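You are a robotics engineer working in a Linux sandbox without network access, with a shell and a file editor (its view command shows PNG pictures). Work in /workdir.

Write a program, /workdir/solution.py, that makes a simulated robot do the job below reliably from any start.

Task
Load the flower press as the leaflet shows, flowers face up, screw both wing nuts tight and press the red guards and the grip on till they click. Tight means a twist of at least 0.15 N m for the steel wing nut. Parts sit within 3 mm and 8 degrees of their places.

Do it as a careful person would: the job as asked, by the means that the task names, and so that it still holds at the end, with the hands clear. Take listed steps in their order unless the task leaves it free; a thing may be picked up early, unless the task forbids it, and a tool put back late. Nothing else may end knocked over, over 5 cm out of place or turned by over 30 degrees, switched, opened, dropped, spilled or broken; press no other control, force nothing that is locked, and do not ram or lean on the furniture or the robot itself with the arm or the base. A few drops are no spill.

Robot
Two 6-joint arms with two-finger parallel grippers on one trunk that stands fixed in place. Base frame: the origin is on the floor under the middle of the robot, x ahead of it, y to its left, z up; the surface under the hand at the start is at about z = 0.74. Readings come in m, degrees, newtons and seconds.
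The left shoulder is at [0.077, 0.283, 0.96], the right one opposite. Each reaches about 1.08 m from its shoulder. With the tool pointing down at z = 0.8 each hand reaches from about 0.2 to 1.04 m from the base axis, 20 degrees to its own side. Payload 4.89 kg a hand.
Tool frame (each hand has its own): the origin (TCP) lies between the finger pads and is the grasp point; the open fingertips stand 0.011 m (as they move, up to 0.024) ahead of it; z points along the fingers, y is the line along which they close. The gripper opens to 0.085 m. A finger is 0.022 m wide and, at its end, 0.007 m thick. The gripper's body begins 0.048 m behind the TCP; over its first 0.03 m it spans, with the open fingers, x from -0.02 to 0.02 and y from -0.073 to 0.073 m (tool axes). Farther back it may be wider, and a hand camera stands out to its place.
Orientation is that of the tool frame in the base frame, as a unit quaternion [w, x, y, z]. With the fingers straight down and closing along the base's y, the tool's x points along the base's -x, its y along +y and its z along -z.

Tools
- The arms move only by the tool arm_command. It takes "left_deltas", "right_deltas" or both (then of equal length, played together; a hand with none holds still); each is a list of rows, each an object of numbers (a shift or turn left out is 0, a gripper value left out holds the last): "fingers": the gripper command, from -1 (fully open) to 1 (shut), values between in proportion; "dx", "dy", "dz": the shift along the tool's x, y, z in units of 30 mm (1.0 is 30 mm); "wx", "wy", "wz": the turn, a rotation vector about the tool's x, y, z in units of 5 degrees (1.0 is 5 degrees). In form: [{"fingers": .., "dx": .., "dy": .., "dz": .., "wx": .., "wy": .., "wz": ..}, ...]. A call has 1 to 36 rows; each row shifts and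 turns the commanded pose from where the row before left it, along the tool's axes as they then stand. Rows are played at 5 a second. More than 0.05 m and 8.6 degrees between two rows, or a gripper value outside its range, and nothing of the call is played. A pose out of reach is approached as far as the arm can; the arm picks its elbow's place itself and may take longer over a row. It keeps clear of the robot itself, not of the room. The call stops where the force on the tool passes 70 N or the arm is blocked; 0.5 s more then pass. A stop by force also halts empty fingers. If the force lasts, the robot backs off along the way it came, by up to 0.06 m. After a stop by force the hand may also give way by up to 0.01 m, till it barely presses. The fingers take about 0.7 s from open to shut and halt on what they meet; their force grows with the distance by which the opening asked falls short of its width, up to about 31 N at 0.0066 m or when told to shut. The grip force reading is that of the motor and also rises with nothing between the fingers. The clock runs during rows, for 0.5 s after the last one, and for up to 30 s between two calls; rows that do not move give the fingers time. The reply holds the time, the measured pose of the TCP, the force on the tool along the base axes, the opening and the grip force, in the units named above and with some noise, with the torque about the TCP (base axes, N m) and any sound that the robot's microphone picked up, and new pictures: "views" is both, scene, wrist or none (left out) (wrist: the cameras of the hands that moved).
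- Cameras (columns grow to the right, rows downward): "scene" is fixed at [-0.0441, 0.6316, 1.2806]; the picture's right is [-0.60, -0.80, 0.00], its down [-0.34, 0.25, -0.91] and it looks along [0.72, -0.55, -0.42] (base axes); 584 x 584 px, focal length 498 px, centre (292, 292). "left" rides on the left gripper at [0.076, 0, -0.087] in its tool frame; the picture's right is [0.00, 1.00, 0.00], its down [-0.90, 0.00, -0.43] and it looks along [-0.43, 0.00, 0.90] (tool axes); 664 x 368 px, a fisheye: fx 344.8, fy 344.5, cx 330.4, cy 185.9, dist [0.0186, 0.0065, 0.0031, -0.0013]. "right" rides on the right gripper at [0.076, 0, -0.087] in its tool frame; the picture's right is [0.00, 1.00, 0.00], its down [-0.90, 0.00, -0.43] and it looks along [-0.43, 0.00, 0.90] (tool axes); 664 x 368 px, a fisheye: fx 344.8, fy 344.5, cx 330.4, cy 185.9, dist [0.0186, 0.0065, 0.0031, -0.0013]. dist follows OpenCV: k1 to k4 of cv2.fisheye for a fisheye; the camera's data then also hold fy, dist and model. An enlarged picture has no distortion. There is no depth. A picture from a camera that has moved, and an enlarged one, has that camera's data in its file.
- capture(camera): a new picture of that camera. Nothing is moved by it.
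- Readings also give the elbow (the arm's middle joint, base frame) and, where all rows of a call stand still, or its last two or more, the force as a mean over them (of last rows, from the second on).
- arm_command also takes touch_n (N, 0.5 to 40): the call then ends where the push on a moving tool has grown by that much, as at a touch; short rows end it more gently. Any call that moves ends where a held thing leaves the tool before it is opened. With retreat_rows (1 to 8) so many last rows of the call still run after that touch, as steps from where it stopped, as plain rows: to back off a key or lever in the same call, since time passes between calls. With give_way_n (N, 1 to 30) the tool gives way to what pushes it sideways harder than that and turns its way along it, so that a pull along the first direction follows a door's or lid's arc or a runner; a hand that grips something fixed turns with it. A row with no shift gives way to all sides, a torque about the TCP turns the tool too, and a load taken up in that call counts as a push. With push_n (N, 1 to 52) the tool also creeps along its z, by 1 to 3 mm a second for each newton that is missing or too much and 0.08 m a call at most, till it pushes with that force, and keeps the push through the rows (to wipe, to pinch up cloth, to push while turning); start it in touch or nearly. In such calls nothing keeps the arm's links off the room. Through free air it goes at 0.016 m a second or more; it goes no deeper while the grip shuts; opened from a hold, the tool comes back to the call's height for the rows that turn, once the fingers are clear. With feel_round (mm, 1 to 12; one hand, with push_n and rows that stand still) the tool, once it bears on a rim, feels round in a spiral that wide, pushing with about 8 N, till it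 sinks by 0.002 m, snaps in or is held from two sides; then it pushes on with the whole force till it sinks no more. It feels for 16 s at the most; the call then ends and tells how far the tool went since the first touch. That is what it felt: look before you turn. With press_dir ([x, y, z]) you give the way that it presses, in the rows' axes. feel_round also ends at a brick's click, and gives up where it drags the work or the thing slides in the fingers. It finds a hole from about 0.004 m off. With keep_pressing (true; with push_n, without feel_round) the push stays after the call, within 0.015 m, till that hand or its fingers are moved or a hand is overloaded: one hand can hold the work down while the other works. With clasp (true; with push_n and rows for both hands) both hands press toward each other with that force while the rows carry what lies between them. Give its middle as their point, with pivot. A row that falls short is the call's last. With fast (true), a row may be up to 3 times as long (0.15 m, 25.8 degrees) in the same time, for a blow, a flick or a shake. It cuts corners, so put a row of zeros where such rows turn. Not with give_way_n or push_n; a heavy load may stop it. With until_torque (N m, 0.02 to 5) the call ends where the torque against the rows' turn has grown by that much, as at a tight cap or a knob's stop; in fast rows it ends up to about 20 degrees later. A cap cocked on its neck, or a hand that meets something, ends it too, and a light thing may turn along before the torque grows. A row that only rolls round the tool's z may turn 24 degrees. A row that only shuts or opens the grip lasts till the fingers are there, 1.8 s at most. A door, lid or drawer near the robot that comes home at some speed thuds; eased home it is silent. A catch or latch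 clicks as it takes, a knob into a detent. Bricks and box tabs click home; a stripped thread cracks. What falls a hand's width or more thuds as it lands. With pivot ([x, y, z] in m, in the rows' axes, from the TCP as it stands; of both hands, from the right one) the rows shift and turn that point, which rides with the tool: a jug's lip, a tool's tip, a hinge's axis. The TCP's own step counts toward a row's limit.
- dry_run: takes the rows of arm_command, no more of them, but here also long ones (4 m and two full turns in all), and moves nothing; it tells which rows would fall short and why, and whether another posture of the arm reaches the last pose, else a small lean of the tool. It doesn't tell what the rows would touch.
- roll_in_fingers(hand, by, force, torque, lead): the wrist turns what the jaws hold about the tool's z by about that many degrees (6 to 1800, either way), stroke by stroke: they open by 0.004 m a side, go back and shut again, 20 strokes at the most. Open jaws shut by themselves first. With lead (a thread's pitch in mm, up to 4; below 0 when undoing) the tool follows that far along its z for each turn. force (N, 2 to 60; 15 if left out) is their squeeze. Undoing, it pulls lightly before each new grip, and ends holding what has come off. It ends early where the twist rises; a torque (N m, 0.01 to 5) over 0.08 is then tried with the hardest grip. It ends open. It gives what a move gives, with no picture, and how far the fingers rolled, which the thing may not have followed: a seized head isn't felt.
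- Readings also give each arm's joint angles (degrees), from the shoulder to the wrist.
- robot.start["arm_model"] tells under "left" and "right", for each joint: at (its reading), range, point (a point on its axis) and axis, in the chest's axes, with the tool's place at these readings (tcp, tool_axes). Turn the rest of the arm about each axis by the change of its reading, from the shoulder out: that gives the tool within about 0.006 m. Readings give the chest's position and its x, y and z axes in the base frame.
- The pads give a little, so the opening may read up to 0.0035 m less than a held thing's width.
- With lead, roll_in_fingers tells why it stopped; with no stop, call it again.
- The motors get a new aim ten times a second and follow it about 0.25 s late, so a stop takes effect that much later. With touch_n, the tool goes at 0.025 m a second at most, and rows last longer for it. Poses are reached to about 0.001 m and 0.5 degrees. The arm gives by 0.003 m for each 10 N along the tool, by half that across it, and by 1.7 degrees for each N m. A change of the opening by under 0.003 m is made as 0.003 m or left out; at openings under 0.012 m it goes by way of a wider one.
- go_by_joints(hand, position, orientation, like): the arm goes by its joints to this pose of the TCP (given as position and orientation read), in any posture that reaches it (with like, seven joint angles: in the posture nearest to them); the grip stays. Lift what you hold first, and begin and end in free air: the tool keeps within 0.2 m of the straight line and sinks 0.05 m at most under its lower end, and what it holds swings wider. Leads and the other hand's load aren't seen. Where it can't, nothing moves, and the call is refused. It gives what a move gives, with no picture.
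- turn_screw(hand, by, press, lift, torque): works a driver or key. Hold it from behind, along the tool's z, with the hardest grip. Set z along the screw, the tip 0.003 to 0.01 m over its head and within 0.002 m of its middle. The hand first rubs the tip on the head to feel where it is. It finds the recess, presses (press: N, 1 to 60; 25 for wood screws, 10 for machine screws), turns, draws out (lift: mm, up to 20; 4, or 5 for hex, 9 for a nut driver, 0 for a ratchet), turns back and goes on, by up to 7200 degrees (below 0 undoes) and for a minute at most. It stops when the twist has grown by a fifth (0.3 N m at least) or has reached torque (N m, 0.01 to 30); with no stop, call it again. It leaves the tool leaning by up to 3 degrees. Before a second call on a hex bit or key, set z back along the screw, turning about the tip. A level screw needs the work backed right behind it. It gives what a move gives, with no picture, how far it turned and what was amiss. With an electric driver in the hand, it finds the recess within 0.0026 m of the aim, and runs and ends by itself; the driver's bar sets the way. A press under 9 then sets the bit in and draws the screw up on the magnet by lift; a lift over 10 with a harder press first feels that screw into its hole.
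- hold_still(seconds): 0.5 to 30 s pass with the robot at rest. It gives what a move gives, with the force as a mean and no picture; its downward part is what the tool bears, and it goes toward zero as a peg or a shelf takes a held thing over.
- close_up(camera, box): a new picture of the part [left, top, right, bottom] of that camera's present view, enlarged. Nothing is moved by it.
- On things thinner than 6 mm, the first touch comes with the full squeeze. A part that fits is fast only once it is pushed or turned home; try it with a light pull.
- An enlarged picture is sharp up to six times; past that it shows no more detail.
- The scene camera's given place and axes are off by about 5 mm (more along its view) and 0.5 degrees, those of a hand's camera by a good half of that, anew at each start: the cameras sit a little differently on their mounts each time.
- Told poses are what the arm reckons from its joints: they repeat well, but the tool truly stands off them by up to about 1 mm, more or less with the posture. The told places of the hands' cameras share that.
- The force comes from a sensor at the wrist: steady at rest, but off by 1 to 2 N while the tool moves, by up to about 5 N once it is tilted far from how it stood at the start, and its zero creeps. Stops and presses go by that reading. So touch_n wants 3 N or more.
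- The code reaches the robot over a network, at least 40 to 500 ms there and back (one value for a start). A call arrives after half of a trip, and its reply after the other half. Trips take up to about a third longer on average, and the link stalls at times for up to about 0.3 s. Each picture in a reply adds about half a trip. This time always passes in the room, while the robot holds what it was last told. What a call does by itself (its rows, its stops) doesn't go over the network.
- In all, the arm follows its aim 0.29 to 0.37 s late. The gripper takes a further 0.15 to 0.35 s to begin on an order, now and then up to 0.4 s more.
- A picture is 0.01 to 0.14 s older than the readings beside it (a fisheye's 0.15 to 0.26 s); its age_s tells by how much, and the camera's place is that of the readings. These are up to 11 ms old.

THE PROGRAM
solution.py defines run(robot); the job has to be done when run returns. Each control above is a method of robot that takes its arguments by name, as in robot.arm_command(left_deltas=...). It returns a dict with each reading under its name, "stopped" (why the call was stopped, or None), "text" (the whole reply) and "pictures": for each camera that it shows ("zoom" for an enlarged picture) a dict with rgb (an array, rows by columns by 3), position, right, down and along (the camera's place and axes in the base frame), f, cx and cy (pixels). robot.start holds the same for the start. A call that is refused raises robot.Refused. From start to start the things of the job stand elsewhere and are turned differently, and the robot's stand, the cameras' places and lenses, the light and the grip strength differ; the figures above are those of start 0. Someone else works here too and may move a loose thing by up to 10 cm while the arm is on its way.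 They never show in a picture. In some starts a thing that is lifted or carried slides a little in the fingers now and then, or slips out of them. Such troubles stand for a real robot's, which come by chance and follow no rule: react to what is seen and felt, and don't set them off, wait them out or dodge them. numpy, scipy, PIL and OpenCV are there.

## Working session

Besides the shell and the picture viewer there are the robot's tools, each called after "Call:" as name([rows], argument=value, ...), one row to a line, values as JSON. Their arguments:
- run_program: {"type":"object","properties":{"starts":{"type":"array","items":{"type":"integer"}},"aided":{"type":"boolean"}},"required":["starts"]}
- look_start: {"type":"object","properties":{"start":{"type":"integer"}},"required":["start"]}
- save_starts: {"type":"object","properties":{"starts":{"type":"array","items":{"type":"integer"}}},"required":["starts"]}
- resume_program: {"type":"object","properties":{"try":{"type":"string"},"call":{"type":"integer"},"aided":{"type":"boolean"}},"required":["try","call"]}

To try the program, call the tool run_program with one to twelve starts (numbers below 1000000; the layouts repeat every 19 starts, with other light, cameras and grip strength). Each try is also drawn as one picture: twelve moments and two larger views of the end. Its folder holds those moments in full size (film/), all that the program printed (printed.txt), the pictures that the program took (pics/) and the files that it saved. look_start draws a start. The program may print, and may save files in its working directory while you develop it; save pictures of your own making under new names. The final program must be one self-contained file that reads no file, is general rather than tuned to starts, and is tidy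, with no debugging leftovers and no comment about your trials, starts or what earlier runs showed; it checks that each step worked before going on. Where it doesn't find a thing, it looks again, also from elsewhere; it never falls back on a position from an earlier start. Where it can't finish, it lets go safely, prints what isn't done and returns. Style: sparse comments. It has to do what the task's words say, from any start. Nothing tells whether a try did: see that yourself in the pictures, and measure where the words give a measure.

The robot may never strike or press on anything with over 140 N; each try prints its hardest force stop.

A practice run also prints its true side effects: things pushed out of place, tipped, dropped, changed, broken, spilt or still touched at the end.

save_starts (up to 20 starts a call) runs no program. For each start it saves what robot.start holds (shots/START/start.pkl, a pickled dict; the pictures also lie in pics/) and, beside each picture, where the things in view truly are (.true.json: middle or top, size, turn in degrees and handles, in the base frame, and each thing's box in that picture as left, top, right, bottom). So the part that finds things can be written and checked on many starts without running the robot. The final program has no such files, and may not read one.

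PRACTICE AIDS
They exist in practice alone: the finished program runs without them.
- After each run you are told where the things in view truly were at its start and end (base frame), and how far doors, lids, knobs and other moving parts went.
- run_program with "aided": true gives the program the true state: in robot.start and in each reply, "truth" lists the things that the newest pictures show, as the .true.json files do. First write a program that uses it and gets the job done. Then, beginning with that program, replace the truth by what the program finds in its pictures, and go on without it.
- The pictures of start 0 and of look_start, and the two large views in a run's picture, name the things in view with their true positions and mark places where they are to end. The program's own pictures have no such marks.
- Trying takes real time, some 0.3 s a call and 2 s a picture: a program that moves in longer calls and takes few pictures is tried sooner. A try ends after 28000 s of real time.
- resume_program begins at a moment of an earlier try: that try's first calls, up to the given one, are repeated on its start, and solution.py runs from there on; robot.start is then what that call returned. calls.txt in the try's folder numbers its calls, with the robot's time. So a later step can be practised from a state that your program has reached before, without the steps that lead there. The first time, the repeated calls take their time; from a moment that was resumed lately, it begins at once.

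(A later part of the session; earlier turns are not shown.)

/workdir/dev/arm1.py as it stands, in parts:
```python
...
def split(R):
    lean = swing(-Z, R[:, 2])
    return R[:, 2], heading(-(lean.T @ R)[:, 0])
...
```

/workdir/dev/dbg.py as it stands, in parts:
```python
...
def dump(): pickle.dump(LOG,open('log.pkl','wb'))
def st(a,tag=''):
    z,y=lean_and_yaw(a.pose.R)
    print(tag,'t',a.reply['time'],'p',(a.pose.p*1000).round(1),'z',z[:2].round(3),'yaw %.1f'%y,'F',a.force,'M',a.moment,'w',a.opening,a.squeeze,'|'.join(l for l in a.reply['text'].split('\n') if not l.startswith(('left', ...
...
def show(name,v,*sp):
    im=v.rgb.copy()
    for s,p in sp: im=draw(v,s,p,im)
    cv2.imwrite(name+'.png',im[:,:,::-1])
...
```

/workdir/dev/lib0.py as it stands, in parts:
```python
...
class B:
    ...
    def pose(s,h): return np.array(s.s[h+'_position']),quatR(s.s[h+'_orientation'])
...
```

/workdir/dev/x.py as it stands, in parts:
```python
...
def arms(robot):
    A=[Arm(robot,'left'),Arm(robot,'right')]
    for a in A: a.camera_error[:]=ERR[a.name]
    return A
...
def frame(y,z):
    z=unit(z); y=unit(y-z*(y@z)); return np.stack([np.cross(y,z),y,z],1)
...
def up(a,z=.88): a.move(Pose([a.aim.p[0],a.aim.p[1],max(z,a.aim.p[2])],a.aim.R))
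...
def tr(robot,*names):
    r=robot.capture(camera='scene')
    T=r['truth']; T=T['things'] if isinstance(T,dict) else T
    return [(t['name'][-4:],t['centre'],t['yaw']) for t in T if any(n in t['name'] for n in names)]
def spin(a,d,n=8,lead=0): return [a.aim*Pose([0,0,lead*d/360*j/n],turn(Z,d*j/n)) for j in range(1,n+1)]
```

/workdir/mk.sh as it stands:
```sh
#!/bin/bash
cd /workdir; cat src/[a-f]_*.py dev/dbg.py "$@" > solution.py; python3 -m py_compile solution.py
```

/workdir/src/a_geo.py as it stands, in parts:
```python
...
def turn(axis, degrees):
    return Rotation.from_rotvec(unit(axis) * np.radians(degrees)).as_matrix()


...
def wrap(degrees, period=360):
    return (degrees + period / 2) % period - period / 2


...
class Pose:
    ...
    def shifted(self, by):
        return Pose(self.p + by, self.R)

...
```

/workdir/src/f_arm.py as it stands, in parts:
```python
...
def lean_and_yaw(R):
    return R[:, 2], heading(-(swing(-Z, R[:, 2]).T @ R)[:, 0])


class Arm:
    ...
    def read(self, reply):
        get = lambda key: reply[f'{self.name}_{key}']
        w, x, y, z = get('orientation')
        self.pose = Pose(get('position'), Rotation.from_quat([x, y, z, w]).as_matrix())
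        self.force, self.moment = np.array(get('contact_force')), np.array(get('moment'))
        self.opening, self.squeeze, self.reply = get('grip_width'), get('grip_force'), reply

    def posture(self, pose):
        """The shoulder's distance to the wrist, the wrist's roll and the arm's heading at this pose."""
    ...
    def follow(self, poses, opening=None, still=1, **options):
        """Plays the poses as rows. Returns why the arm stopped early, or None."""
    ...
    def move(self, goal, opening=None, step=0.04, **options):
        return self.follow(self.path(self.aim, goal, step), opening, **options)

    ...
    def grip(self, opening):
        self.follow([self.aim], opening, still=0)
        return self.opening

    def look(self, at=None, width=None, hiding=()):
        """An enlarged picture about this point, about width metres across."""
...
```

Call:
resume_program(try="runs/021_start1", call=464, aided=true)

```text
start 1: the program ran to its end; ended at 738 s after 44 calls; force stops 0; side effects: gw press base is still touched; gw press nut is still touched; picture: runs/024_start1/film.png
truly, at the start (base frame, m): flower press base middle [0.796, 0.019, 0.79], turned -13.0 degrees; corrugated divider middle [0.797, 0.131, 0.752], turned -2.0 degrees; flower blotter middle [0.78, -0.36, 0.752], turned -3.0 degrees; corrugated divider middle [0.794, 0.22, 0.752], turned 0.0 degrees; flower blotter middle [0.766, -0.188, 0.752], turned -13.0 degrees; corrugated divider middle [0.766, 0.283, 0.752], turned 0.0 degrees; flower blotter middle [0.762, -0.279, 0.752], turned 2.0 degrees; corrugated divider middle [0.762, 0.359, 0.752], turned -3.0 degrees; flower blotter middle [0.779, -0.46, 0.752], turned 21.0 degrees; corrugated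 divider middle [0.8, 0.449, 0.752], turned -11.0 degrees; flower press top middle [0.879, -0.143, 0.752], turned -42.0 degrees; thick washer middle [0.629, 0.331, 0.747], turned -90.0 degrees; thick washer middle [0.643, 0.437, 0.749], turned -85.0 degrees; steel wing nut middle [0.647, -0.176, 0.747], turned 57.0 degrees; steel wing nut middle [0.647, -0.42, 0.747], turned -74.0 degrees; stud guard middle [0.766, -0.07, 0.748], turned -129.0 degrees
truly, at the end (base frame, m): flower press base middle [0.797, 0.065, 0.791], turned 27.0 degrees; corrugated divider middle [0.798, 0.065, 0.759], turned 28.0 degrees; flower blotter middle [0.796, 0.065, 0.763], turned 28.0 degrees; corrugated divider middle [0.798, 0.065, 0.767], turned 28.0 degrees; flower blotter middle [0.797, 0.065, 0.771], turned 27.0 degrees; corrugated divider middle [0.798, 0.065, 0.775], turned 28.0 degrees; flower blotter middle [0.797, 0.065, 0.779], turned 27.0 degrees; corrugated divider middle [0.796, 0.066, 0.782], turned 27.0 degrees; flower blotter middle [0.797, 0.065, 0.786], turned 27.0 degrees; corrugated divider middle [0.798, 0.065, 0.79], turned 28.0 degrees; flower press top middle [0.797, 0.066, 0.798], turned 28.0 degrees; thick washer middle [0.744, 0.038, 0.807], turned 72.0 degrees; thick washer middle [0.851, 0.095, 0.807], turned -116.0 degrees; steel wing nut middle [0.743, 0.038, 0.818], turned 43.0 degrees; steel wing nut middle [0.637, -0.42, 0.749], turned 110.0 degrees; stud guard middle [0.766, -0.07, 0.748], turned -129.0 degrees
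left base [794.62  18.28 740.95] yaw -14.36 z [-0.001  0.     1.   ] 0.73
[-61.4   -0.21  70.08] yaw -145.42 z [ 0.01  -0.009  1.   ] 0.9105960264900662
(np.float64(0.7794950716420206), np.float64(24.418104167304172), np.float64(7.6976740131696815))
stop t 691.4 p [854.9 -43.6 803.8] z [-0.223  0.523] yaw -20.1 F [-1.1  1.6  0.6] M [-0.24 -0.16 -0.02] w 0.0 26.2 
(np.float64(0.6779606296805681), np.float64(-130.12508127687207), np.float64(-19.902712511510096))
 t 701.6 p [735.7  33.  841.8] z [ 0.    -0.003] yaw 110.1 F [-0.3  0.1  0.6] M [-0.01 -0.07 -0.01] w 0.0382 31.8 
15 0.0382 [0.1 0.6 0.3] 0.03 stop [-1.2  1.7  0.2]   
30 0.0382 [-0.8  0.6  0.5] -0.01 stop [-1.2  1.5  0.4]   
45 0.0382 [-0.1  0.3  0.4] 0.01 stop [-1.2  1.4  0.2]   
60 0.0382 [-0.8  0.2 -0.1] -0.03 stop [-1.4  1.4  0.4]   [('base', [0.795, 0.016, 0.79], -16.0), (' nut', [0.736, 0.033, 0.818], 141.0)]
75 0.0382 [-0.5  0.7  0.8] -0.02 stop [-1.2  1.7  0.2]   
90 0.0382 [-0.5  0.3  0.4] 0.01 stop [-1.3  1.6  0. ]   
105 0.0382 [-0.7  0.5  0.5] -0.03 stop [-1.3  1.9  0.3]   
120 0.0382 [-0.5  0.5  0.4] 0.0 stop [-1.1  1.7  0.3]   [('base', [0.795, 0.016, 0.79], -16.0), (' nut', [0.736, 0.033, 0.817], 81.0)]
135 0.0382 [-0.4  0.7  0.2] 0.0 stop [-1.2  1.5  0.5]   
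150 0.0382 [-0.7  0.8  0.3] 0.0 stop [-1.2  1.4  0.3]   
165 0.0382 [-0.8  0.7  0.6] -0.01 stop [-1.1  1.8  0. ]   
180 0.0382 [ 0.5 -0.2  0.6] 0.02 stop [-1.3  1.6  0.5]   [('base', [0.795, 0.017, 0.791], -16.0), (' nut', [0.736, 0.033, 0.818], 22.0)]
 t 730.1 p [735.7  32.4 841.8] z [-0.     0.003] yaw 110.0 F [0.3 0.2 0.3] M [-0.06 -0.07 -0.01] w 0.0382 31.9 
195 0.0374 [-0.6  0.7  2.7] -0.01 stop [-1.2  1.5  0.3]   
210 0.0374 [-0.6  0.3  0. ] -0.01 stop [-1.3  1.5  0.2]   
225 0.0367 [-2.4  0.9  5.2] 0.08 stop [-1.2  0.1  0. ]   
240 0.0068 [ 2.5 -1.8  3.4] -0.54 stop [-1.3  1.6  0.1] stopped in row 5 (left hand): the held thing left the tool; the commanded pose is now the measured one ['stopped in row 5 (left hand): the held thing left the tool; the commanded pose is now the measured one'] [('base', [0.797, 0.065, 0.791], 27.0), (' nut', [0.743, 0.038, 0.818], 43.0)]
```

```bash
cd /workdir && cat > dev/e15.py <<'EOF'
def run(robot):
  try:
    L,R=arms(robot); a=L; tot=0
    a.follow(spin(a,90)); a.move(a.aim.shifted(-Z*.003)); a.grip(.019); st(a); a.follow(spin(a,55),still=3); st(a)
    for k in range(40):
        s=a.follow(spin(a,3,2,.00125),still=3); tot+=3
        ex=[l for l in a.reply['text'].split('\n') if not l.startswith(('left','right','chest','time'))]
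        R.read(a.reply)
        print(tot,a.opening,a.squeeze,a.force,a.moment[2],'stop',R.force[:2],s or '',ex or '',[t[2] for t in tr(robot,'base','nut')[:2]] if k%3==2 else '')
        if s or abs(a.moment[2])>1.5 or ex: return
  finally: dump()
EOF
./mk.sh dev/x.py dev/e15.py
```

```text
(no output)
```

Call:
resume_program(try="runs/024_start1", call=502, aided=true)

```text
start 1: the program ran to its end; ended at 743 s after 9 calls; force stops 0; side effects: gw press nut is still touched; gw press card is still touched; gw press top is still touched; picture: runs/025_start1/film.png
truly, at the start (base frame, m): flower press base middle [0.796, 0.019, 0.79], turned -13.0 degrees; corrugated divider middle [0.797, 0.131, 0.752], turned -2.0 degrees; flower blotter middle [0.78, -0.36, 0.752], turned -3.0 degrees; corrugated divider middle [0.794, 0.22, 0.752], turned 0.0 degrees; flower blotter middle [0.766, -0.188, 0.752], turned -13.0 degrees; corrugated divider middle [0.766, 0.283, 0.752], turned 0.0 degrees; flower blotter middle [0.762, -0.279, 0.752], turned 2.0 degrees; corrugated divider middle [0.762, 0.359, 0.752], turned -3.0 degrees; flower blotter middle [0.779, -0.46, 0.752], turned 21.0 degrees; corrugated divider middle [0.8, 0.449, 0.752], turned -11.0 degrees; flower press top middle [0.879, -0.143, 0.752], turned -42.0 degrees; thick washer middle [0.629, 0.331, 0.747], turned -90.0 degrees; thick washer middle [0.643, 0.437, 0.749], turned -85.0 degrees; steel wing nut middle [0.647, -0.176, 0.747], turned 57.0 degrees; steel wing nut middle [0.647, -0.42, 0.747], turned -74.0 degrees; stud guard middle [0.766, -0.07, 0.748], turned -129.0 degrees
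truly, at the end (base frame, m): flower press base middle [0.796, 0.016, 0.79], turned -17.0 degrees; corrugated divider middle [0.796, 0.016, 0.758], turned -16.0 degrees; flower blotter middle [0.795, 0.017, 0.762], turned -16.0 degrees; corrugated divider middle [0.796, 0.016, 0.766], turned -16.0 degrees; flower blotter middle [0.796, 0.016, 0.77], turned -17.0 degrees; corrugated divider middle [0.796, 0.016, 0.774], turned -16.0 degrees; flower blotter middle [0.796, 0.016, 0.778], turned -17.0 degrees; corrugated divider middle [0.796, 0.017, 0.782], turned -17.0 degrees; flower blotter middle [0.796, 0.016, 0.785], turned -17.0 degrees; corrugated divider middle [0.797, 0.015, 0.789], turned -16.0 degrees; flower press top middle [0.796, 0.016, 0.797], turned -16.0 degrees; thick washer middle [0.738, 0.033, 0.806], turned 29.0 degrees; thick washer middle [0.854, -0.002, 0.806], turned 117.0 degrees; steel wing nut middle [0.738, 0.033, 0.817], turned -7.0 degrees; steel wing nut middle [0.637, -0.42, 0.749], turned 110.0 degrees; stud guard middle [0.766, -0.07, 0.748], turned -129.0 degrees
 t 733.1 p [735.7  32.8 838.3] z [ 0.002 -0.002] yaw 20.3 F [-0.7  0.1  0.6] M [-0.02 -0.1   0.  ] w 0.0187 0.0 
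 t 736.0 p [735.8  33.1 837.8] z [ 0.001 -0.003] yaw -35.0 F [ 1.  -1.   0.1] M [ 0.03 -0.04  0.03] w 0.0191 1.5 
3 0.0191 1.1 [-0.2  0.3  0.3] 0.02 stop [-1.3  1.4]   
6 0.0194 1.4 [0.  0.2 0.2] 0.07 stop [-1.3  1.5]   
9 0.0212 10.2 [0.  0.9 0.8] 0.29 stop [-1.7  0.6]   [-17.0, -7.0]
12 0.023 11.4 [0.7 1.4 0.2] 0.31 stop [-2.5  0.1] stopped in row 4 (left hand): the held thing left the tool; the commanded pose is now the measured one ['stopped in row 4 (left hand): the held thing left the tool; the commanded pose is now the measured one']
```

```bash
cd /workdir && cat > dev/e15.py <<'EOF'
def run(robot):
  try:
    L,R=arms(robot); a=L; tot=0; st(a)
    for k in range(14):
        s=a.follow(spin(a,2,2,.00125),still=3); tot+=2
        ex=[l for l in a.reply['text'].split('\n') if not l.startswith(('left','right','chest','time'))]
        R.read(a.reply)
        print(tot,'%.1f'%lean_and_yaw(a.pose.R)[1],a.opening,a.squeeze,a.force,a.moment[2],'stop',R.force[:2],ex or '',[t[2] for t in tr(robot,'base','nut')[:2]] if k%3==2 else '')
        if abs(a.moment[2])>1.5: return
  finally: dump()
EOF
./mk.sh dev/x.py dev/e15.py
```

```text
(no output)
```

Call:
resume_program(try="runs/025_start1", call=511, aided=true)

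```text
start 1: the program ran to its end; ended at 768 s after 18 calls; force stops 0; side effects: gw press nut is still touched; gw press top is still touched; picture: runs/026_start1/film.png
truly, at the start (base frame, m): flower press base middle [0.796, 0.019, 0.79], turned -13.0 degrees; corrugated divider middle [0.797, 0.131, 0.752], turned -2.0 degrees; flower blotter middle [0.78, -0.36, 0.752], turned -3.0 degrees; corrugated divider middle [0.794, 0.22, 0.752], turned 0.0 degrees; flower blotter middle [0.766, -0.188, 0.752], turned -13.0 degrees; corrugated divider middle [0.766, 0.283, 0.752], turned 0.0 degrees; flower blotter middle [0.762, -0.279, 0.752], turned 2.0 degrees; corrugated divider middle [0.762, 0.359, 0.752], turned -3.0 degrees; flower blotter middle [0.779, -0.46, 0.752], turned 21.0 degrees; corrugated divider middle [0.8, 0.449, 0.752], turned -11.0 degrees; flower press top middle [0.879, -0.143, 0.752], turned -42.0 degrees; thick washer middle [0.629, 0.331, 0.747], turned -90.0 degrees; thick washer middle [0.643, 0.437, 0.749], turned -85.0 degrees; steel wing nut middle [0.647, -0.176, 0.747], turned 57.0 degrees; steel wing nut middle [0.647, -0.42, 0.747], turned -74.0 degrees; stud guard middle [0.766, -0.07, 0.748], turned -129.0 degrees
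truly, at the end (base frame, m): flower press base middle [0.802, 0.011, 0.79], turned -15.0 degrees; corrugated divider middle [0.803, 0.011, 0.758], turned -15.0 degrees; flower blotter middle [0.802, 0.012, 0.762], turned -15.0 degrees; corrugated divider middle [0.803, 0.011, 0.766], turned -14.0 degrees; flower blotter middle [0.803, 0.011, 0.77], turned -15.0 degrees; corrugated divider middle [0.803, 0.011, 0.774], turned -14.0 degrees; flower blotter middle [0.802, 0.011, 0.778], turned -15.0 degrees; corrugated divider middle [0.802, 0.012, 0.782], turned -15.0 degrees; flower blotter middle [0.802, 0.011, 0.786], turned -15.0 degrees; corrugated divider middle [0.803, 0.01, 0.789], turned -14.0 degrees; flower press top middle [0.803, 0.011, 0.797], turned -14.0 degrees; thick washer middle [0.744, 0.026, 0.806], turned 30.0 degrees; thick washer middle [0.861, -0.005, 0.806], turned 119.0 degrees; steel wing nut middle [0.744, 0.026, 0.817], turned -5.0 degrees; steel wing nut middle [0.637, -0.42, 0.749], turned 110.0 degrees; stud guard middle [0.766, -0.07, 0.748], turned -129.0 degrees
 t 743.2 p [736.   33.  838.5] z [-0.     0.004] yaw -46.8 F [0.7 1.4 0.2] M [ 0.01 -0.05  0.31] w 0.023 10.2 stopped in row 4 (left hand): the held thing left the tool; the commanded pose is now the measured one
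2 -47.4 0.022 16.8 [2.8 3.3 0.1] 0.73 stop [-4.2 -2.4]  
4 -49.0 0.0223 18.7 [3.  5.7 0. ] 0.93 stop [-4.8 -4.2]  
6 -50.7 0.023 21.3 [2.4 6.9 1.6] 1.06 stop [-4.4 -5.3]  [-19.0, -10.0]
8 -52.5 0.0241 20.6 [2.9 8.  0.2] 1.14 stop [-5.3 -6.5]  
10 -55.5 0.0248 20.0 [-2.3  6.5  0.9] 0.58 stop [-0.5 -4.2]  
12 -58.3 0.023 18.3 [-2.2  3.3  0.9] 0.29 stop [-0.4 -2.6]  [-17.0, -7.0]
14 -60.2 0.0238 19.7 [-2.9  4.7  0.9] 0.41 stop [-0.4 -2.8]  
16 -61.8 0.0241 20.8 [-1.5  4.4  0.9] 0.43 stop [-0.8 -2.5]  
18 -64.0 0.0245 19.9 [-0.5  4.5  0.6] 0.38 stop [-0.8 -2.6]  [-16.0, -7.0]
20 -66.2 0.0248 20.7 [-2.9  4.9  0.9] 0.39 stop [-0.1 -2.6]  
22 -68.1 0.0248 19.1 [-1.   4.1  0.9] 0.33 stop [-0.4 -2.5]  
24 -70.2 0.0252 20.2 [-0.7  4.   0.8] 0.33 stop [-0.8 -2.4]  [-16.0, -6.0]
26 -72.1 0.0256 21.0 [-1.   4.2  0.9] 0.35 stop [-0.8 -2.5]  
28 -74.2 0.0256 21.3 [-2.3  4.4  1.1] 0.34 stop [-0.4 -2.6]
```

```bash
cd /workdir && cat > dev/e16.py <<'EOF'
def run(robot):
  try:
    L,R=arms(robot); a=L
    a.grip(.03); a.follow(spin(a,-42)); a.grip(.019); a.follow(spin(a,-24),still=3); st(a)
    for k in range(10):
        s=a.follow(spin(a,-1.5,2),still=3); print(k,a.opening,a.squeeze,a.moment[2],s or '',[t[2] for t in tr(robot,'base','nut')[:2]])
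  finally: dump()
EOF
./mk.sh dev/x.py dev/e16.py
```

```text
(no output)
```

Call:
resume_program(try="runs/025_start1", call=511, aided=true)

```text
start 1: the program ran to its end; ended at 769 s after 24 calls; force stops 0; side effects: gw press nut is still touched; picture: runs/027_start1/film.png
truly, at the start (base frame, m): flower press base middle [0.796, 0.019, 0.79], turned -13.0 degrees; corrugated divider middle [0.797, 0.131, 0.752], turned -2.0 degrees; flower blotter middle [0.78, -0.36, 0.752], turned -3.0 degrees; corrugated divider middle [0.794, 0.22, 0.752], turned 0.0 degrees; flower blotter middle [0.766, -0.188, 0.752], turned -13.0 degrees; corrugated divider middle [0.766, 0.283, 0.752], turned 0.0 degrees; flower blotter middle [0.762, -0.279, 0.752], turned 2.0 degrees; corrugated divider middle [0.762, 0.359, 0.752], turned -3.0 degrees; flower blotter middle [0.779, -0.46, 0.752], turned 21.0 degrees; corrugated divider middle [0.8, 0.449, 0.752], turned -11.0 degrees; flower press top middle [0.879, -0.143, 0.752], turned -42.0 degrees; thick washer middle [0.629, 0.331, 0.747], turned -90.0 degrees; thick washer middle [0.643, 0.437, 0.749], turned -85.0 degrees; steel wing nut middle [0.647, -0.176, 0.747], turned 57.0 degrees; steel wing nut middle [0.647, -0.42, 0.747], turned -74.0 degrees; stud guard middle [0.766, -0.07, 0.748], turned -129.0 degrees
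truly, at the end (base frame, m): flower press base middle [0.797, 0.018, 0.79], turned -15.0 degrees; corrugated divider middle [0.797, 0.018, 0.758], turned -14.0 degrees; flower blotter middle [0.796, 0.019, 0.762], turned -14.0 degrees; corrugated divider middle [0.797, 0.018, 0.766], turned -14.0 degrees; flower blotter middle [0.797, 0.018, 0.77], turned -15.0 degrees; corrugated divider middle [0.797, 0.018, 0.774], turned -14.0 degrees; flower blotter middle [0.796, 0.018, 0.778], turned -15.0 degrees; corrugated divider middle [0.797, 0.019, 0.782], turned -15.0 degrees; flower blotter middle [0.796, 0.018, 0.786], turned -15.0 degrees; corrugated divider middle [0.797, 0.017, 0.79], turned -14.0 degrees; flower press top middle [0.797, 0.018, 0.798], turned -14.0 degrees; thick washer middle [0.738, 0.033, 0.806], turned 30.0 degrees; thick washer middle [0.855, 0.002, 0.806], turned 119.0 degrees; steel wing nut middle [0.738, 0.033, 0.818], turned -2.0 degrees; steel wing nut middle [0.637, -0.42, 0.749], turned 110.0 degrees; stud guard middle [0.766, -0.07, 0.748], turned -129.0 degrees
 t 751.2 p [736.1  32.7 839. ] z [-0.003  0.004] yaw 19.0 F [-0.6  0.4  0.3] M [-0.06 -0.08 -0.01] w 0.0191 0.0 
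0 0.0191 0.2 0.0  [-17.0, -7.0]
1 0.0191 0.0 -0.01  [-17.0, -7.0]
2 0.0191 0.5 -0.03  [-17.0, -7.0]
3 0.0191 0.4 -0.01  [-17.0, -7.0]
4 0.0194 0.6 -0.02  [-17.0, -7.0]
5 0.0194 0.8 -0.04  [-17.0, -6.0]
6 0.0194 1.0 -0.03  [-17.0, -4.0]
7 0.0202 2.1 -0.06  [-17.0, -4.0]
8 0.0205 2.1 -0.1  [-16.0, -3.0]
9 0.0205 2.8 -0.12  [-15.0, -2.0]
```

```bash
cd /workdir && cat > dev/e16.py <<'EOF'
def run(robot):
  try:
    L,R=arms(robot); a=L; base=Pose([.797,.018,.74],turn(Z,-15))
    L.grip(.03)
    up(R,.88); T=Pose(base([.078,-.012,.075])-R.aim.R[:,2]*.024,R.aim.R); R.move(Pose([T.p[0],T.p[1],.88],T.R)); R.move(T); R.move(T.shifted(-Z*.02),step=.002,touch_n=4); R.move(R.aim.shifted(-Z*.004)); st(R)
    a.grip(.019)
    for k in range(10):
        s=a.follow(spin(a,-1.5,2),still=3); print(k,a.opening,a.squeeze,a.moment[2],s or '',[t[2] for t in tr(robot,'base','nut')[:2]])
  finally: dump()
EOF
./mk.sh dev/x.py dev/e16.py
```

```text
(no output)
```

Call:
resume_program(try="runs/027_start1", call=535, aided=true)

```text
start 1: the program ran to its end; ended at 796 s after 27 calls; force stops 0; side effects: gw press top is still touched; gw press nut is still touched; picture: runs/028_start1/film.png
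truly, at the start (base frame, m): flower press base middle [0.796, 0.019, 0.79], turned -13.0 degrees; corrugated divider middle [0.797, 0.131, 0.752], turned -2.0 degrees; flower blotter middle [0.78, -0.36, 0.752], turned -3.0 degrees; corrugated divider middle [0.794, 0.22, 0.752], turned 0.0 degrees; flower blotter middle [0.766, -0.188, 0.752], turned -13.0 degrees; corrugated divider middle [0.766, 0.283, 0.752], turned 0.0 degrees; flower blotter middle [0.762, -0.279, 0.752], turned 2.0 degrees; corrugated divider middle [0.762, 0.359, 0.752], turned -3.0 degrees; flower blotter middle [0.779, -0.46, 0.752], turned 21.0 degrees; corrugated divider middle [0.8, 0.449, 0.752], turned -11.0 degrees; flower press top middle [0.879, -0.143, 0.752], turned -42.0 degrees; thick washer middle [0.629, 0.331, 0.747], turned -90.0 degrees; thick washer middle [0.643, 0.437, 0.749], turned -85.0 degrees; steel wing nut middle [0.647, -0.176, 0.747], turned 57.0 degrees; steel wing nut middle [0.647, -0.42, 0.747], turned -74.0 degrees; stud guard middle [0.766, -0.07, 0.748], turned -129.0 degrees
truly, at the end (base frame, m): flower press base middle [0.797, 0.018, 0.79], turned -15.0 degrees; corrugated divider middle [0.797, 0.018, 0.758], turned -15.0 degrees; flower blotter middle [0.796, 0.019, 0.762], turned -14.0 degrees; corrugated divider middle [0.797, 0.018, 0.766], turned -14.0 degrees; flower blotter middle [0.797, 0.019, 0.77], turned -15.0 degrees; corrugated divider middle [0.797, 0.018, 0.774], turned -14.0 degrees; flower blotter middle [0.797, 0.019, 0.778], turned -15.0 degrees; corrugated divider middle [0.797, 0.019, 0.782], turned -15.0 degrees; flower blotter middle [0.797, 0.019, 0.785], turned -15.0 degrees; corrugated divider middle [0.797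, 0.017, 0.789], turned -14.0 degrees; flower press top middle [0.797, 0.018, 0.797], turned -14.0 degrees; thick washer middle [0.738, 0.033, 0.806], turned 30.0 degrees; thick washer middle [0.855, 0.002, 0.806], turned 119.0 degrees; steel wing nut middle [0.738, 0.034, 0.817], turned 15.0 degrees; steel wing nut middle [0.637, -0.42, 0.749], turned 110.0 degrees; stud guard middle [0.766, -0.07, 0.748], turned -129.0 degrees
 t 777.2 p [874.7 -26.8 825. ] z [-0.221  0.526] yaw -20.1 F [-2.   1.8  6.9] M [-0.23 -0.14  0.  ] w 0.0 25.9 
0 0.0194 1.2 -0.02  [-15.0, 2.0]
1 0.0194 0.9 -0.02  [-15.0, 3.0]
2 0.0194 1.5 -0.03  [-15.0, 4.0]
3 0.0194 1.4 -0.04  [-15.0, 6.0]
4 0.0194 1.0 -0.03  [-15.0, 7.0]
5 0.0194 0.5 -0.04  [-15.0, 9.0]
6 0.0194 0.8 -0.03  [-15.0, 11.0]
7 0.0194 1.0 -0.03  [-15.0, 12.0]
8 0.0194 1.0 -0.02  [-15.0, 13.0]
9 0.0194 1.3 -0.04  [-15.0, 15.0]
```

```bash
cd /workdir && cat > dev/e16.py <<'EOF'
def run(robot):
  try:
    L,R=arms(robot); a=L
    R.move(R.aim.shifted(-Z*.003)); st(R)
    for goal in (.3,.6):
        a.follow(spin(a,70),still=3); out=[]
        for k in range(60):
            s=a.follow(spin(a,1.5 if a.moment[2]<.08 else 1,1),still=3); out.append(a.moment[2])
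            if a.moment[2]>goal: break
        print('tighten',out[-12:],[t[2] for t in tr(robot,'base','nut')[:2]])
        a.follow(spin(a,-62),still=3); out=[]; print([t[2] for t in tr(robot,'base','nut')[:2]])
        for k in range(26):
            s=a.follow(spin(a,-1,1),still=3); out.append(a.moment[2])
        print('undo',np.array(out),[t[2] for t in tr(robot,'base','nut')[:2]])
  finally: dump()
EOF
./mk.sh dev/x.py dev/e16.py
```

```text
(no output)
```

Call:
resume_program(try="runs/028_start1", call=562, aided=true)

```text
start 1: the program ran to its end; ended at 910 s after 79 calls; force stops 0; side effects: gw press washer is still touched; picture: runs/029_start1/film.png
truly, at the start (base frame, m): flower press base middle [0.796, 0.019, 0.79], turned -13.0 degrees; corrugated divider middle [0.797, 0.131, 0.752], turned -2.0 degrees; flower blotter middle [0.78, -0.36, 0.752], turned -3.0 degrees; corrugated divider middle [0.794, 0.22, 0.752], turned 0.0 degrees; flower blotter middle [0.766, -0.188, 0.752], turned -13.0 degrees; corrugated divider middle [0.766, 0.283, 0.752], turned 0.0 degrees; flower blotter middle [0.762, -0.279, 0.752], turned 2.0 degrees; corrugated divider middle [0.762, 0.359, 0.752], turned -3.0 degrees; flower blotter middle [0.779, -0.46, 0.752], turned 21.0 degrees; corrugated divider middle [0.8, 0.449, 0.752], turned -11.0 degrees; flower press top middle [0.879, -0.143, 0.752], turned -42.0 degrees; thick washer middle [0.629, 0.331, 0.747], turned -90.0 degrees; thick washer middle [0.643, 0.437, 0.749], turned -85.0 degrees; steel wing nut middle [0.647, -0.176, 0.747], turned 57.0 degrees; steel wing nut middle [0.647, -0.42, 0.747], turned -74.0 degrees; stud guard middle [0.766, -0.07, 0.748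], turned -129.0 degrees
truly, at the end (base frame, m): flower press base middle [0.794, 0.013, 0.79], turned -20.0 degrees; corrugated divider middle [0.794, 0.013, 0.758], turned -19.0 degrees; flower blotter middle [0.793, 0.014, 0.762], turned -19.0 degrees; corrugated divider middle [0.794, 0.013, 0.766], turned -19.0 degrees; flower blotter middle [0.794, 0.013, 0.77], turned -20.0 degrees; corrugated divider middle [0.794, 0.013, 0.774], turned -19.0 degrees; flower blotter middle [0.794, 0.013, 0.778], turned -20.0 degrees; corrugated divider middle [0.794, 0.014, 0.782], turned -20.0 degrees; flower blotter middle [0.794, 0.013, 0.786], turned -20.0 degrees; corrugated divider middle [0.794, 0.012, 0.79], turned -19.0 degrees; flower press top middle [0.794, 0.013, 0.798], turned -19.0 degrees; thick washer middle [0.737, 0.033, 0.806], turned 25.0 degrees; thick washer middle [0.851, -0.007, 0.806], turned 124.0 degrees; steel wing nut middle [0.736, 0.033, 0.818], turned -10.0 degrees; steel wing nut middle [0.637, -0.42, 0.749], turned 110.0 degrees; stud guard middle [0.766, -0.07, 0.748], turned -129.0 degrees
 t 797.4 p [875.  -26.9 824.5] z [-0.221  0.525] yaw -20.0 F [-1.5  0.8 11.6] M [-0.22 -0.11  0.04] w 0.0 25.8 
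tighten [np.float64(0.03), np.float64(0.02), np.float64(0.02), np.float64(0.03), np.float64(0.04), np.float64(0.04), np.float64(0.03), np.float64(0.04), np.float64(0.03), np.float64(0.1), np.float64(-0.01), np.float64(0.52)] [-15.0, -6.0]
[-15.0, -5.0]
undo [-0.01 -0.01  0.    0.    0.   -0.01  0.    0.   -0.01 -0.02 -0.01 -0.01
 -0.01 -0.01 -0.01 -0.02 -0.01 -0.01 -0.02 -0.01 -0.01  0.    0.   -0.01
  0.    0.  ] [-15.0, -5.0]
tighten [np.float64(0.76)] [-21.0, -12.0]
[-20.0, -10.0]
undo [-0.02 -0.02 -0.01 -0.02 -0.01 -0.01 -0.01 -0.01 -0.01 -0.01  0.    0.
  0.   -0.01 -0.01 -0.01 -0.01 -0.01 -0.01 -0.02 -0.02 -0.02 -0.01  0.
 -0.01 -0.02] [-20.0, -10.0]
```

```bash
cd /workdir && cat > dev/e16.py <<'EOF'
def run(robot):
  try:
    L,R=arms(robot); a=L
    R.move(R.aim.shifted(-Z*.004)); st(R); a.follow(spin(a,70),still=3)
    for goal in (.3,.6):
        out=[]
        for k in range(60):
            s=a.follow(spin(a,1.5 if a.moment[2]<.08 else 1,1),still=3); out.append(float(a.moment[2]))
            if a.moment[2]>goal: break
        print('tighten',out[-12:],[t[2] for t in tr(robot,'base','nut')[:2]])
        a.grip(.03); a.follow(spin(a,-64),still=3); a.grip(.019); out=[]; print([t[2] for t in tr(robot,'base','nut')[:2]])
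        for k in range(18):
            s=a.follow(spin(a,-1,1),still=3); out.append(a.moment[2])
        print('undo',np.array(out),[t[2] for t in tr(robot,'base','nut')[:2]])
        a.grip(.03); a.follow(spin(a,64),still=3); a.grip(.019)
  finally: dump()
EOF
./mk.sh dev/x.py dev/e16.py
```

```text
(no output)
```

Call:
resume_program(try="runs/028_start1", call=562, aided=true)

```text
start 1: the program ran to its end; ended at 990 s after 131 calls; force stops 0; side effects: none; picture: runs/030_start1/film.png
truly, at the start (base frame, m): flower press base middle [0.796, 0.019, 0.79], turned -13.0 degrees; corrugated divider middle [0.797, 0.131, 0.752], turned -2.0 degrees; flower blotter middle [0.78, -0.36, 0.752], turned -3.0 degrees; corrugated divider middle [0.794, 0.22, 0.752], turned 0.0 degrees; flower blotter middle [0.766, -0.188, 0.752], turned -13.0 degrees; corrugated divider middle [0.766, 0.283, 0.752], turned 0.0 degrees; flower blotter middle [0.762, -0.279, 0.752], turned 2.0 degrees; corrugated divider middle [0.762, 0.359, 0.752], turned -3.0 degrees; flower blotter middle [0.779, -0.46, 0.752], turned 21.0 degrees; corrugated divider middle [0.8, 0.449, 0.752], turned -11.0 degrees; flower press top middle [0.879, -0.143, 0.752], turned -42.0 degrees; thick washer middle [0.629, 0.331, 0.747], turned -90.0 degrees; thick washer middle [0.643, 0.437, 0.749], turned -85.0 degrees; steel wing nut middle [0.647, -0.176, 0.747], turned 57.0 degrees; steel wing nut middle [0.647, -0.42, 0.747], turned -74.0 degrees; stud guard middle [0.766, -0.07, 0.748], turned -129.0 degrees
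truly, at the end (base frame, m): flower press base middle [0.766, -0.021, 0.79], turned -61.0 degrees; corrugated divider middle [0.766, -0.021, 0.758], turned -61.0 degrees; flower blotter middle [0.766, -0.019, 0.762], turned -61.0 degrees; corrugated divider middle [0.766, -0.021, 0.766], turned -61.0 degrees; flower blotter middle [0.766, -0.02, 0.77], turned -61.0 degrees; corrugated divider middle [0.766, -0.021, 0.774], turned -61.0 degrees; flower blotter middle [0.766, -0.02, 0.778], turned -61.0 degrees; corrugated divider middle [0.767, -0.02, 0.782], turned -61.0 degrees; flower blotter middle [0.766, -0.02, 0.786], turned -61.0 degrees; corrugated divider middle [0.766, -0.022, 0.79], turned -61.0 degrees; flower press top middle [0.766, -0.021, 0.798], turned -61.0 degrees; thick washer middle [0.737, 0.032, 0.806], turned -15.0 degrees; thick washer middle [0.794, -0.074, 0.806], turned 115.0 degrees; steel wing nut middle [0.737, 0.033, 0.817], turned -51.0 degrees; steel wing nut middle [0.637, -0.42, 0.749], turned 110.0 degrees; stud guard middle [0.735, -0.082, 0.748], turned -118.0 degrees
 t 797.4 p [874.7 -26.8 824.3] z [-0.221  0.525] yaw -20.0 F [-1.9  0.6 13.2] M [-0.19 -0.08  0.03] w 0.0 25.9 
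tighten [0.01, 0.02, 0.03, 0.01, 0.04, 0.04, 0.03, 0.03, 0.04, 0.08, 0.09, 0.5] [-20.0, -10.0]
[-19.0, -9.0]
undo [ 0.   -0.01 -0.04 -0.04 -0.04 -0.05 -0.04 -0.05 -0.03 -0.03 -0.04 -0.04
 -0.04 -0.04 -0.03 -0.03 -0.04 -0.03] [-18.0, 7.0]
tighten [0.08, 0.1, 0.12, 0.12, 0.05, 0.09, 0.09, 0.11, 0.08, 0.1, 0.06, 0.08] [-73.0, -64.0]
[-73.0, -64.0]
undo [-0.02 -0.02 -0.02 -0.04 -0.07 -0.11 -0.12 -0.12 -0.11 -0.09 -0.11 -0.13
 -0.11 -0.11 -0.09 -0.12 -0.13 -0.11] [-62.0, -52.0]
```

```bash
cd /workdir && cat > dev/e16.py <<'EOF'
def run(robot):
  try:
    L,R=arms(robot); a=L; base=Pose([.797,.018,.74],turn(Z,-14.7))
    up(R,.9); z=base.R@[0,.57,-.82]; G=Pose(base([.061,0,.088])-z*.015,frame(base.R@[1,0,0],z))
    if G.R[2,0]<0: G.R=G.R@turn(Z,180)
    print(R.posture(G)); R.move(G.shifted(-z*.04),.03); R.move(G); R.grip(0); st(R); a.follow(spin(a,70),still=3)
    for th in (.12,.18,.25,.35):
        s=a.follow(spin(a,36,18),until_torque=.3); a.follow([a.aim],still=3); m=a.moment[2]
        print('tighten',s and s[:60],m,[t[2] for t in tr(robot,'base','nut')[:2]])
        a.grip(.03); a.follow(spin(a,-58),still=3); a.grip(.019)
        s=a.follow(spin(a,-24,24),until_torque=th); print('undo',th,s and s[:70],a.moment[2],[t[2] for t in tr(robot,'base','nut')[:2]])
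        a.grip(.03); a.follow(spin(a,52),still=3); a.grip(.019)
  finally: dump()
EOF
./mk.sh dev/x.py dev/e16.py
```

```text
(no output)
```

Call:
resume_program(try="runs/028_start1", call=562, aided=true)

```text
start 1: the program ran to its end; ended at 884 s after 49 calls; force stops 0; side effects: gw press base is still touched; picture: runs/031_start1/film.png
truly, at the start (base frame, m): flower press base middle [0.796, 0.019, 0.79], turned -13.0 degrees; corrugated divider middle [0.797, 0.131, 0.752], turned -2.0 degrees; flower blotter middle [0.78, -0.36, 0.752], turned -3.0 degrees; corrugated divider middle [0.794, 0.22, 0.752], turned 0.0 degrees; flower blotter middle [0.766, -0.188, 0.752], turned -13.0 degrees; corrugated divider middle [0.766, 0.283, 0.752], turned 0.0 degrees; flower blotter middle [0.762, -0.279, 0.752], turned 2.0 degrees; corrugated divider middle [0.762, 0.359, 0.752], turned -3.0 degrees; flower blotter middle [0.779, -0.46, 0.752], turned 21.0 degrees; corrugated divider middle [0.8, 0.449, 0.752], turned -11.0 degrees; flower press top middle [0.879, -0.143, 0.752], turned -42.0 degrees; thick washer middle [0.629, 0.331, 0.747], turned -90.0 degrees; thick washer middle [0.643, 0.437, 0.749], turned -85.0 degrees; steel wing nut middle [0.647, -0.176, 0.747], turned 57.0 degrees; steel wing nut middle [0.647, -0.42, 0.747], turned -74.0 degrees; stud guard middle [0.766, -0.07, 0.748], turned -129.0 degrees
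truly, at the end (base frame, m): flower press base middle [0.796, 0.017, 0.79], turned -15.0 degrees; corrugated divider middle [0.796, 0.017, 0.758], turned -15.0 degrees; flower blotter middle [0.795, 0.018, 0.762], turned -15.0 degrees; corrugated divider middle [0.796, 0.017, 0.766], turned -15.0 degrees; flower blotter middle [0.796, 0.018, 0.77], turned -15.0 degrees; corrugated divider middle [0.796, 0.017, 0.774], turned -15.0 degrees; flower blotter middle [0.796, 0.018, 0.778], turned -15.0 degrees; corrugated divider middle [0.796, 0.018, 0.782], turned -15.0 degrees; flower blotter middle [0.796, 0.018, 0.786], turned -15.0 degrees; corrugated divider middle [0.796, 0.016, 0.79], turned -15.0 degrees; flower press top middle [0.796, 0.018, 0.798], turned -14.0 degrees; thick washer middle [0.737, 0.033, 0.806], turned 30.0 degrees; thick washer middle [0.854, 0.001, 0.806], turned 118.0 degrees; steel wing nut middle [0.737, 0.033, 0.818], turned 16.0 degrees; steel wing nut middle [0.637, -0.42, 0.749], turned 110.0 degrees; stud guard middle [0.766, -0.07, 0.748], turned -129.0 degrees
(np.float64(0.7038377284712563), np.float64(120.11120611090662), np.float64(10.76355477699885))
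 t 803.4 p [853.1  -5.1 837. ] z [0.143 0.55 ] yaw -104.9 F [-0.4  2.1 -0.1] M [-0.28 -0.16 -0.11] w 0.0058 30.1 
tighten stopped in row 2 (left hand): the torque grew by the amount  0.04 [-16.0, 14.0]
undo 0.12 stopped in row 15 (left hand): the torque grew by the amount asked; th -0.83 [-13.0, 17.0]
tighten stopped in row 12 (left hand): the torque grew by the amount 0.31 [-16.0, 14.0]
undo 0.18 stopped in row 17 (left hand): the torque grew by the amount asked; th -0.77 [-13.0, 17.0]
tighten stopped in row 13 (left hand): the torque grew by the amount 0.46 [-18.0, 13.0]
undo 0.25 stopped in row 18 (left hand): the torque grew by the amount asked; th -0.44 [-15.0, 15.0]
tighten stopped in row 13 (left hand): the torque grew by the amount 0.0 [-17.0, 13.0]
undo 0.35 stopped in row 18 (left hand): the torque grew by the amount asked; th -0.72 [-14.0, 17.0]
```

```bash
cd /workdir && cat > dev/e16.py <<'EOF'
def run(robot):
  try:
    L,R=arms(robot); a=L
    def T(tag):
        R.read(a.reply); print(tag,'%.1f'%lean_and_yaw(a.pose.R)[1],(a.pose.p*1000).round(1),a.opening,a.squeeze,a.force,a.moment,'R',R.force,(a.reply['stopped'] or '')[:60],[t[2] for t in tr(robot,'base','nut')[:2]])
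    a.follow(spin(a,36,18),until_torque=.3); T('t')
    for k in range(3): a.follow(spin(a,1.5,2),still=3); T('more')
    show('lock',a.look(a.pose(Z*.02),.07))
    R.grip(.03); T('released')
    for k in range(4): a.follow(spin(a,3,2),still=3); T('more')
  finally: dump()
EOF
./mk.sh dev/x.py dev/e16.py
```

```text
(no output)
```

Call:
resume_program(try="runs/031_start1", call=611, aided=true)

```text
start 1: the program ran to its end; ended at 901 s after 19 calls; force stops 0; side effects: none; picture: runs/032_start1/film.png
truly, at the start (base frame, m): flower press base middle [0.796, 0.019, 0.79], turned -13.0 degrees; corrugated divider middle [0.797, 0.131, 0.752], turned -2.0 degrees; flower blotter middle [0.78, -0.36, 0.752], turned -3.0 degrees; corrugated divider middle [0.794, 0.22, 0.752], turned 0.0 degrees; flower blotter middle [0.766, -0.188, 0.752], turned -13.0 degrees; corrugated divider middle [0.766, 0.283, 0.752], turned 0.0 degrees; flower blotter middle [0.762, -0.279, 0.752], turned 2.0 degrees; corrugated divider middle [0.762, 0.359, 0.752], turned -3.0 degrees; flower blotter middle [0.779, -0.46, 0.752], turned 21.0 degrees; corrugated divider middle [0.8, 0.449, 0.752], turned -11.0 degrees; flower press top middle [0.879, -0.143, 0.752], turned -42.0 degrees; thick washer middle [0.629, 0.331, 0.747], turned -90.0 degrees; thick washer middle [0.643, 0.437, 0.749], turned -85.0 degrees; steel wing nut middle [0.647, -0.176, 0.747], turned 57.0 degrees; steel wing nut middle [0.647, -0.42, 0.747], turned -74.0 degrees; stud guard middle [0.766, -0.07, 0.748], turned -129.0 degrees
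truly, at the end (base frame, m): flower press base middle [0.784, -0.005, 0.79], turned -42.0 degrees; corrugated divider middle [0.784, -0.005, 0.758], turned -42.0 degrees; flower blotter middle [0.784, -0.004, 0.762], turned -42.0 degrees; corrugated divider middle [0.784, -0.006, 0.766], turned -42.0 degrees; flower blotter middle [0.785, -0.005, 0.77], turned -42.0 degrees; corrugated divider middle [0.785, -0.006, 0.774], turned -42.0 degrees; flower blotter middle [0.784, -0.005, 0.778], turned -42.0 degrees; corrugated divider middle [0.785, -0.004, 0.782], turned -42.0 degrees; flower blotter middle [0.784, -0.005, 0.786], turned -42.0 degrees; corrugated divider middle [0.784, -0.006, 0.79], turned -42.0 degrees; flower press top middle [0.785, -0.005, 0.798], turned -41.0 degrees; thick washer middle [0.739, 0.035, 0.806], turned 2.0 degrees; thick washer middle [0.829, -0.047, 0.806], turned 90.0 degrees; steel wing nut middle [0.739, 0.035, 0.818], turned -12.0 degrees; steel wing nut middle [0.637, -0.42, 0.749], turned 110.0 degrees; stud guard middle [0.766, -0.07, 0.748], turned -129.0 degrees
t -23.4 [737.9  36.4 840.3] 0.0205 13.6 [1.6 2.1 0.7] [ 0.03 -0.09  0.4 ] R [-3.3 -0.1 -0.1] stopped in row 13 (left hand): the torque grew by the amount [-18.0, 13.0]
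more -25.5 [737.5  35.8 840.3] 0.0288 0.4 [-0.4  2.   0.5] [-0.05 -0.03  0.01] R [-0.1  0.6 -0.4] stopped in row 4 (left hand): the held thing left the tool;  [-17.0, 13.0]
more -25.5 [738.4  37.1 840.8] 0.0212 17.1 [0.  4.8 1.1] [ 0.11 -0.11  0.57] R [-1.  -1.2 -0.4]  [-18.0, 12.0]
more -26.9 [738.3  37.6 840.7] 0.0216 17.2 [1.4 5.4 0.2] [ 0.04 -0.12  0.73] R [-2.7 -2.6 -0.3]  [-19.0, 11.0]
released -26.9 [738.3  37.6 840.7] 0.0216 17.2 [1.4 5.4 0.2] [ 0.04 -0.12  0.73] R [-2.7 -2.6 -0.3]  [-42.0, -12.0]
more -30.9 [737.5  35.  841.8] 0.0187 0.1 [-0.4  0.5  0.2] [-0.07 -0.06 -0.01] R [-0.7  2.3 -0.4]  [-42.0, -12.0]
more -34.0 [737.4  34.9 841.8] 0.0187 0.2 [-0.6  0.3  0. ] [-0.03 -0.08 -0.01] R [-0.8  2.2 -0.4]  [-42.0, -12.0]
more -37.2 [737.4  35.  841.8] 0.0187 0.0 [-0.6  0.2  0.3] [-0.02 -0.07 -0.01] R [-0.5  2.2 -0.5]  [-42.0, -12.0]
more -40.2 [737.4  34.9 841.8] 0.0187 0.0 [-0.3  0.4  0.4] [-0.04 -0.04 -0.01] R [-0.7  2.  -0.3]  [-42.0, -12.0]
```

```bash
cd /workdir && cat > dev/e16.py <<'EOF'
def run(robot):
  try:
    L,R=arms(robot); a=L; P0=R.aim
    def T(tag):
        R.read(a.reply); t=tr(robot,'base','nut'); ex=[l[:70] for l in a.reply['text'].split('\n') if not l.startswith(('left','right','chest','time'))]
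        print(tag,'%.1f'%lean_and_yaw(a.pose.R)[1],a.opening,a.squeeze,a.moment[2],'R',R.force[2],ex,t[0][2],wrap(t[1][2]-t[0][2]))
    def probe(tag,n=3):
        for k in range(n): a.follow(spin(a,-3,2),still=3); T(tag)
    probe('pressed',2)
    R.move(P0.shifted(Z*.012)); probe('lifted')
    R.move(P0.shifted(-Z*.002),step=.002); probe('pressed')
    R.move(P0.shifted(Z*.012)); probe('lifted')
    robot.hold_still(seconds=10); probe('waited')
  finally: dump()
EOF
./mk.sh dev/x.py dev/e16.py
```

```text
(no output)
```

Call:
resume_program(try="runs/028_start1", call=562, aided=true)

```text
start 1: the program ran to its end; ended at 837 s after 32 calls; force stops 0; side effects: gw press nut is still touched; picture: runs/033_start1/film.png
truly, at the start (base frame, m): flower press base middle [0.796, 0.019, 0.79], turned -13.0 degrees; corrugated divider middle [0.797, 0.131, 0.752], turned -2.0 degrees; flower blotter middle [0.78, -0.36, 0.752], turned -3.0 degrees; corrugated divider middle [0.794, 0.22, 0.752], turned 0.0 degrees; flower blotter middle [0.766, -0.188, 0.752], turned -13.0 degrees; corrugated divider middle [0.766, 0.283, 0.752], turned 0.0 degrees; flower blotter middle [0.762, -0.279, 0.752], turned 2.0 degrees; corrugated divider middle [0.762, 0.359, 0.752], turned -3.0 degrees; flower blotter middle [0.779, -0.46, 0.752], turned 21.0 degrees; corrugated divider middle [0.8, 0.449, 0.752], turned -11.0 degrees; flower press top middle [0.879, -0.143, 0.752], turned -42.0 degrees; thick washer middle [0.629, 0.331, 0.747], turned -90.0 degrees; thick washer middle [0.643, 0.437, 0.749], turned -85.0 degrees; steel wing nut middle [0.647, -0.176, 0.747], turned 57.0 degrees; steel wing nut middle [0.647, -0.42, 0.747], turned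 -74.0 degrees; stud guard middle [0.766, -0.07, 0.748], turned -129.0 degrees
truly, at the end (base frame, m): flower press base middle [0.795, 0.054, 0.79], turned 18.0 degrees; corrugated divider middle [0.795, 0.054, 0.758], turned 19.0 degrees; flower blotter middle [0.794, 0.055, 0.762], turned 19.0 degrees; corrugated divider middle [0.795, 0.054, 0.766], turned 19.0 degrees; flower blotter middle [0.795, 0.055, 0.77], turned 18.0 degrees; corrugated divider middle [0.796, 0.054, 0.774], turned 19.0 degrees; flower blotter middle [0.795, 0.055, 0.778], turned 18.0 degrees; corrugated divider middle [0.794, 0.055, 0.782], turned 18.0 degrees; flower blotter middle [0.795, 0.055, 0.786], turned 18.0 degrees; corrugated divider middle [0.796, 0.054, 0.79], turned 19.0 degrees; flower press top middle [0.795, 0.055, 0.798], turned 19.0 degrees; thick washer middle [0.738, 0.035, 0.806], turned 63.0 degrees; thick washer middle [0.853, 0.073, 0.806], turned 152.0 degrees; steel wing nut middle [0.737, 0.035, 0.818], turned 55.0 degrees; steel wing nut middle [0.637, -0.42, 0.749], turned 110.0 degrees; stud guard middle [0.766, -0.07, 0.748], turned -129.0 degrees
pressed 51.7 0.0194 1.4 -0.03 R 6.9 [] -15.0 33.0
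pressed 54.7 0.0194 1.0 -0.03 R 6.7 [] -15.0 36.0
lifted 57.8 0.0205 2.9 -0.11 R -0.1 [] -14.0 36.0
lifted 60.8 0.0205 3.0 -0.12 R 0.0 [] -11.0 36.0
lifted 63.8 0.0202 2.2 -0.09 R 0.0 [] -8.0 36.0
pressed 66.6 0.0205 2.3 -0.09 R 0.3 [] -5.0 36.0
pressed 69.5 0.0205 2.3 -0.09 R 0.4 [] -2.0 36.0
pressed 72.9 0.0205 3.0 -0.1 R 0.2 [] 1.0 37.0
lifted 75.6 0.0202 2.9 -0.08 R 0.2 [] 4.0 37.0
lifted 78.8 0.0205 2.4 -0.12 R 0.0 [] 7.0 36.0
lifted 81.5 0.0205 2.3 -0.1 R 0.1 [] 10.0 36.0
waited 85.1 0.0202 2.4 -0.07 R -0.1 [] 13.0 37.0
waited 87.9 0.0205 2.7 -0.11 R -0.1 [] 16.0 37.0
waited 90.6 0.0205 3.2 -0.13 R 0.1 [] 18.0 37.0
```

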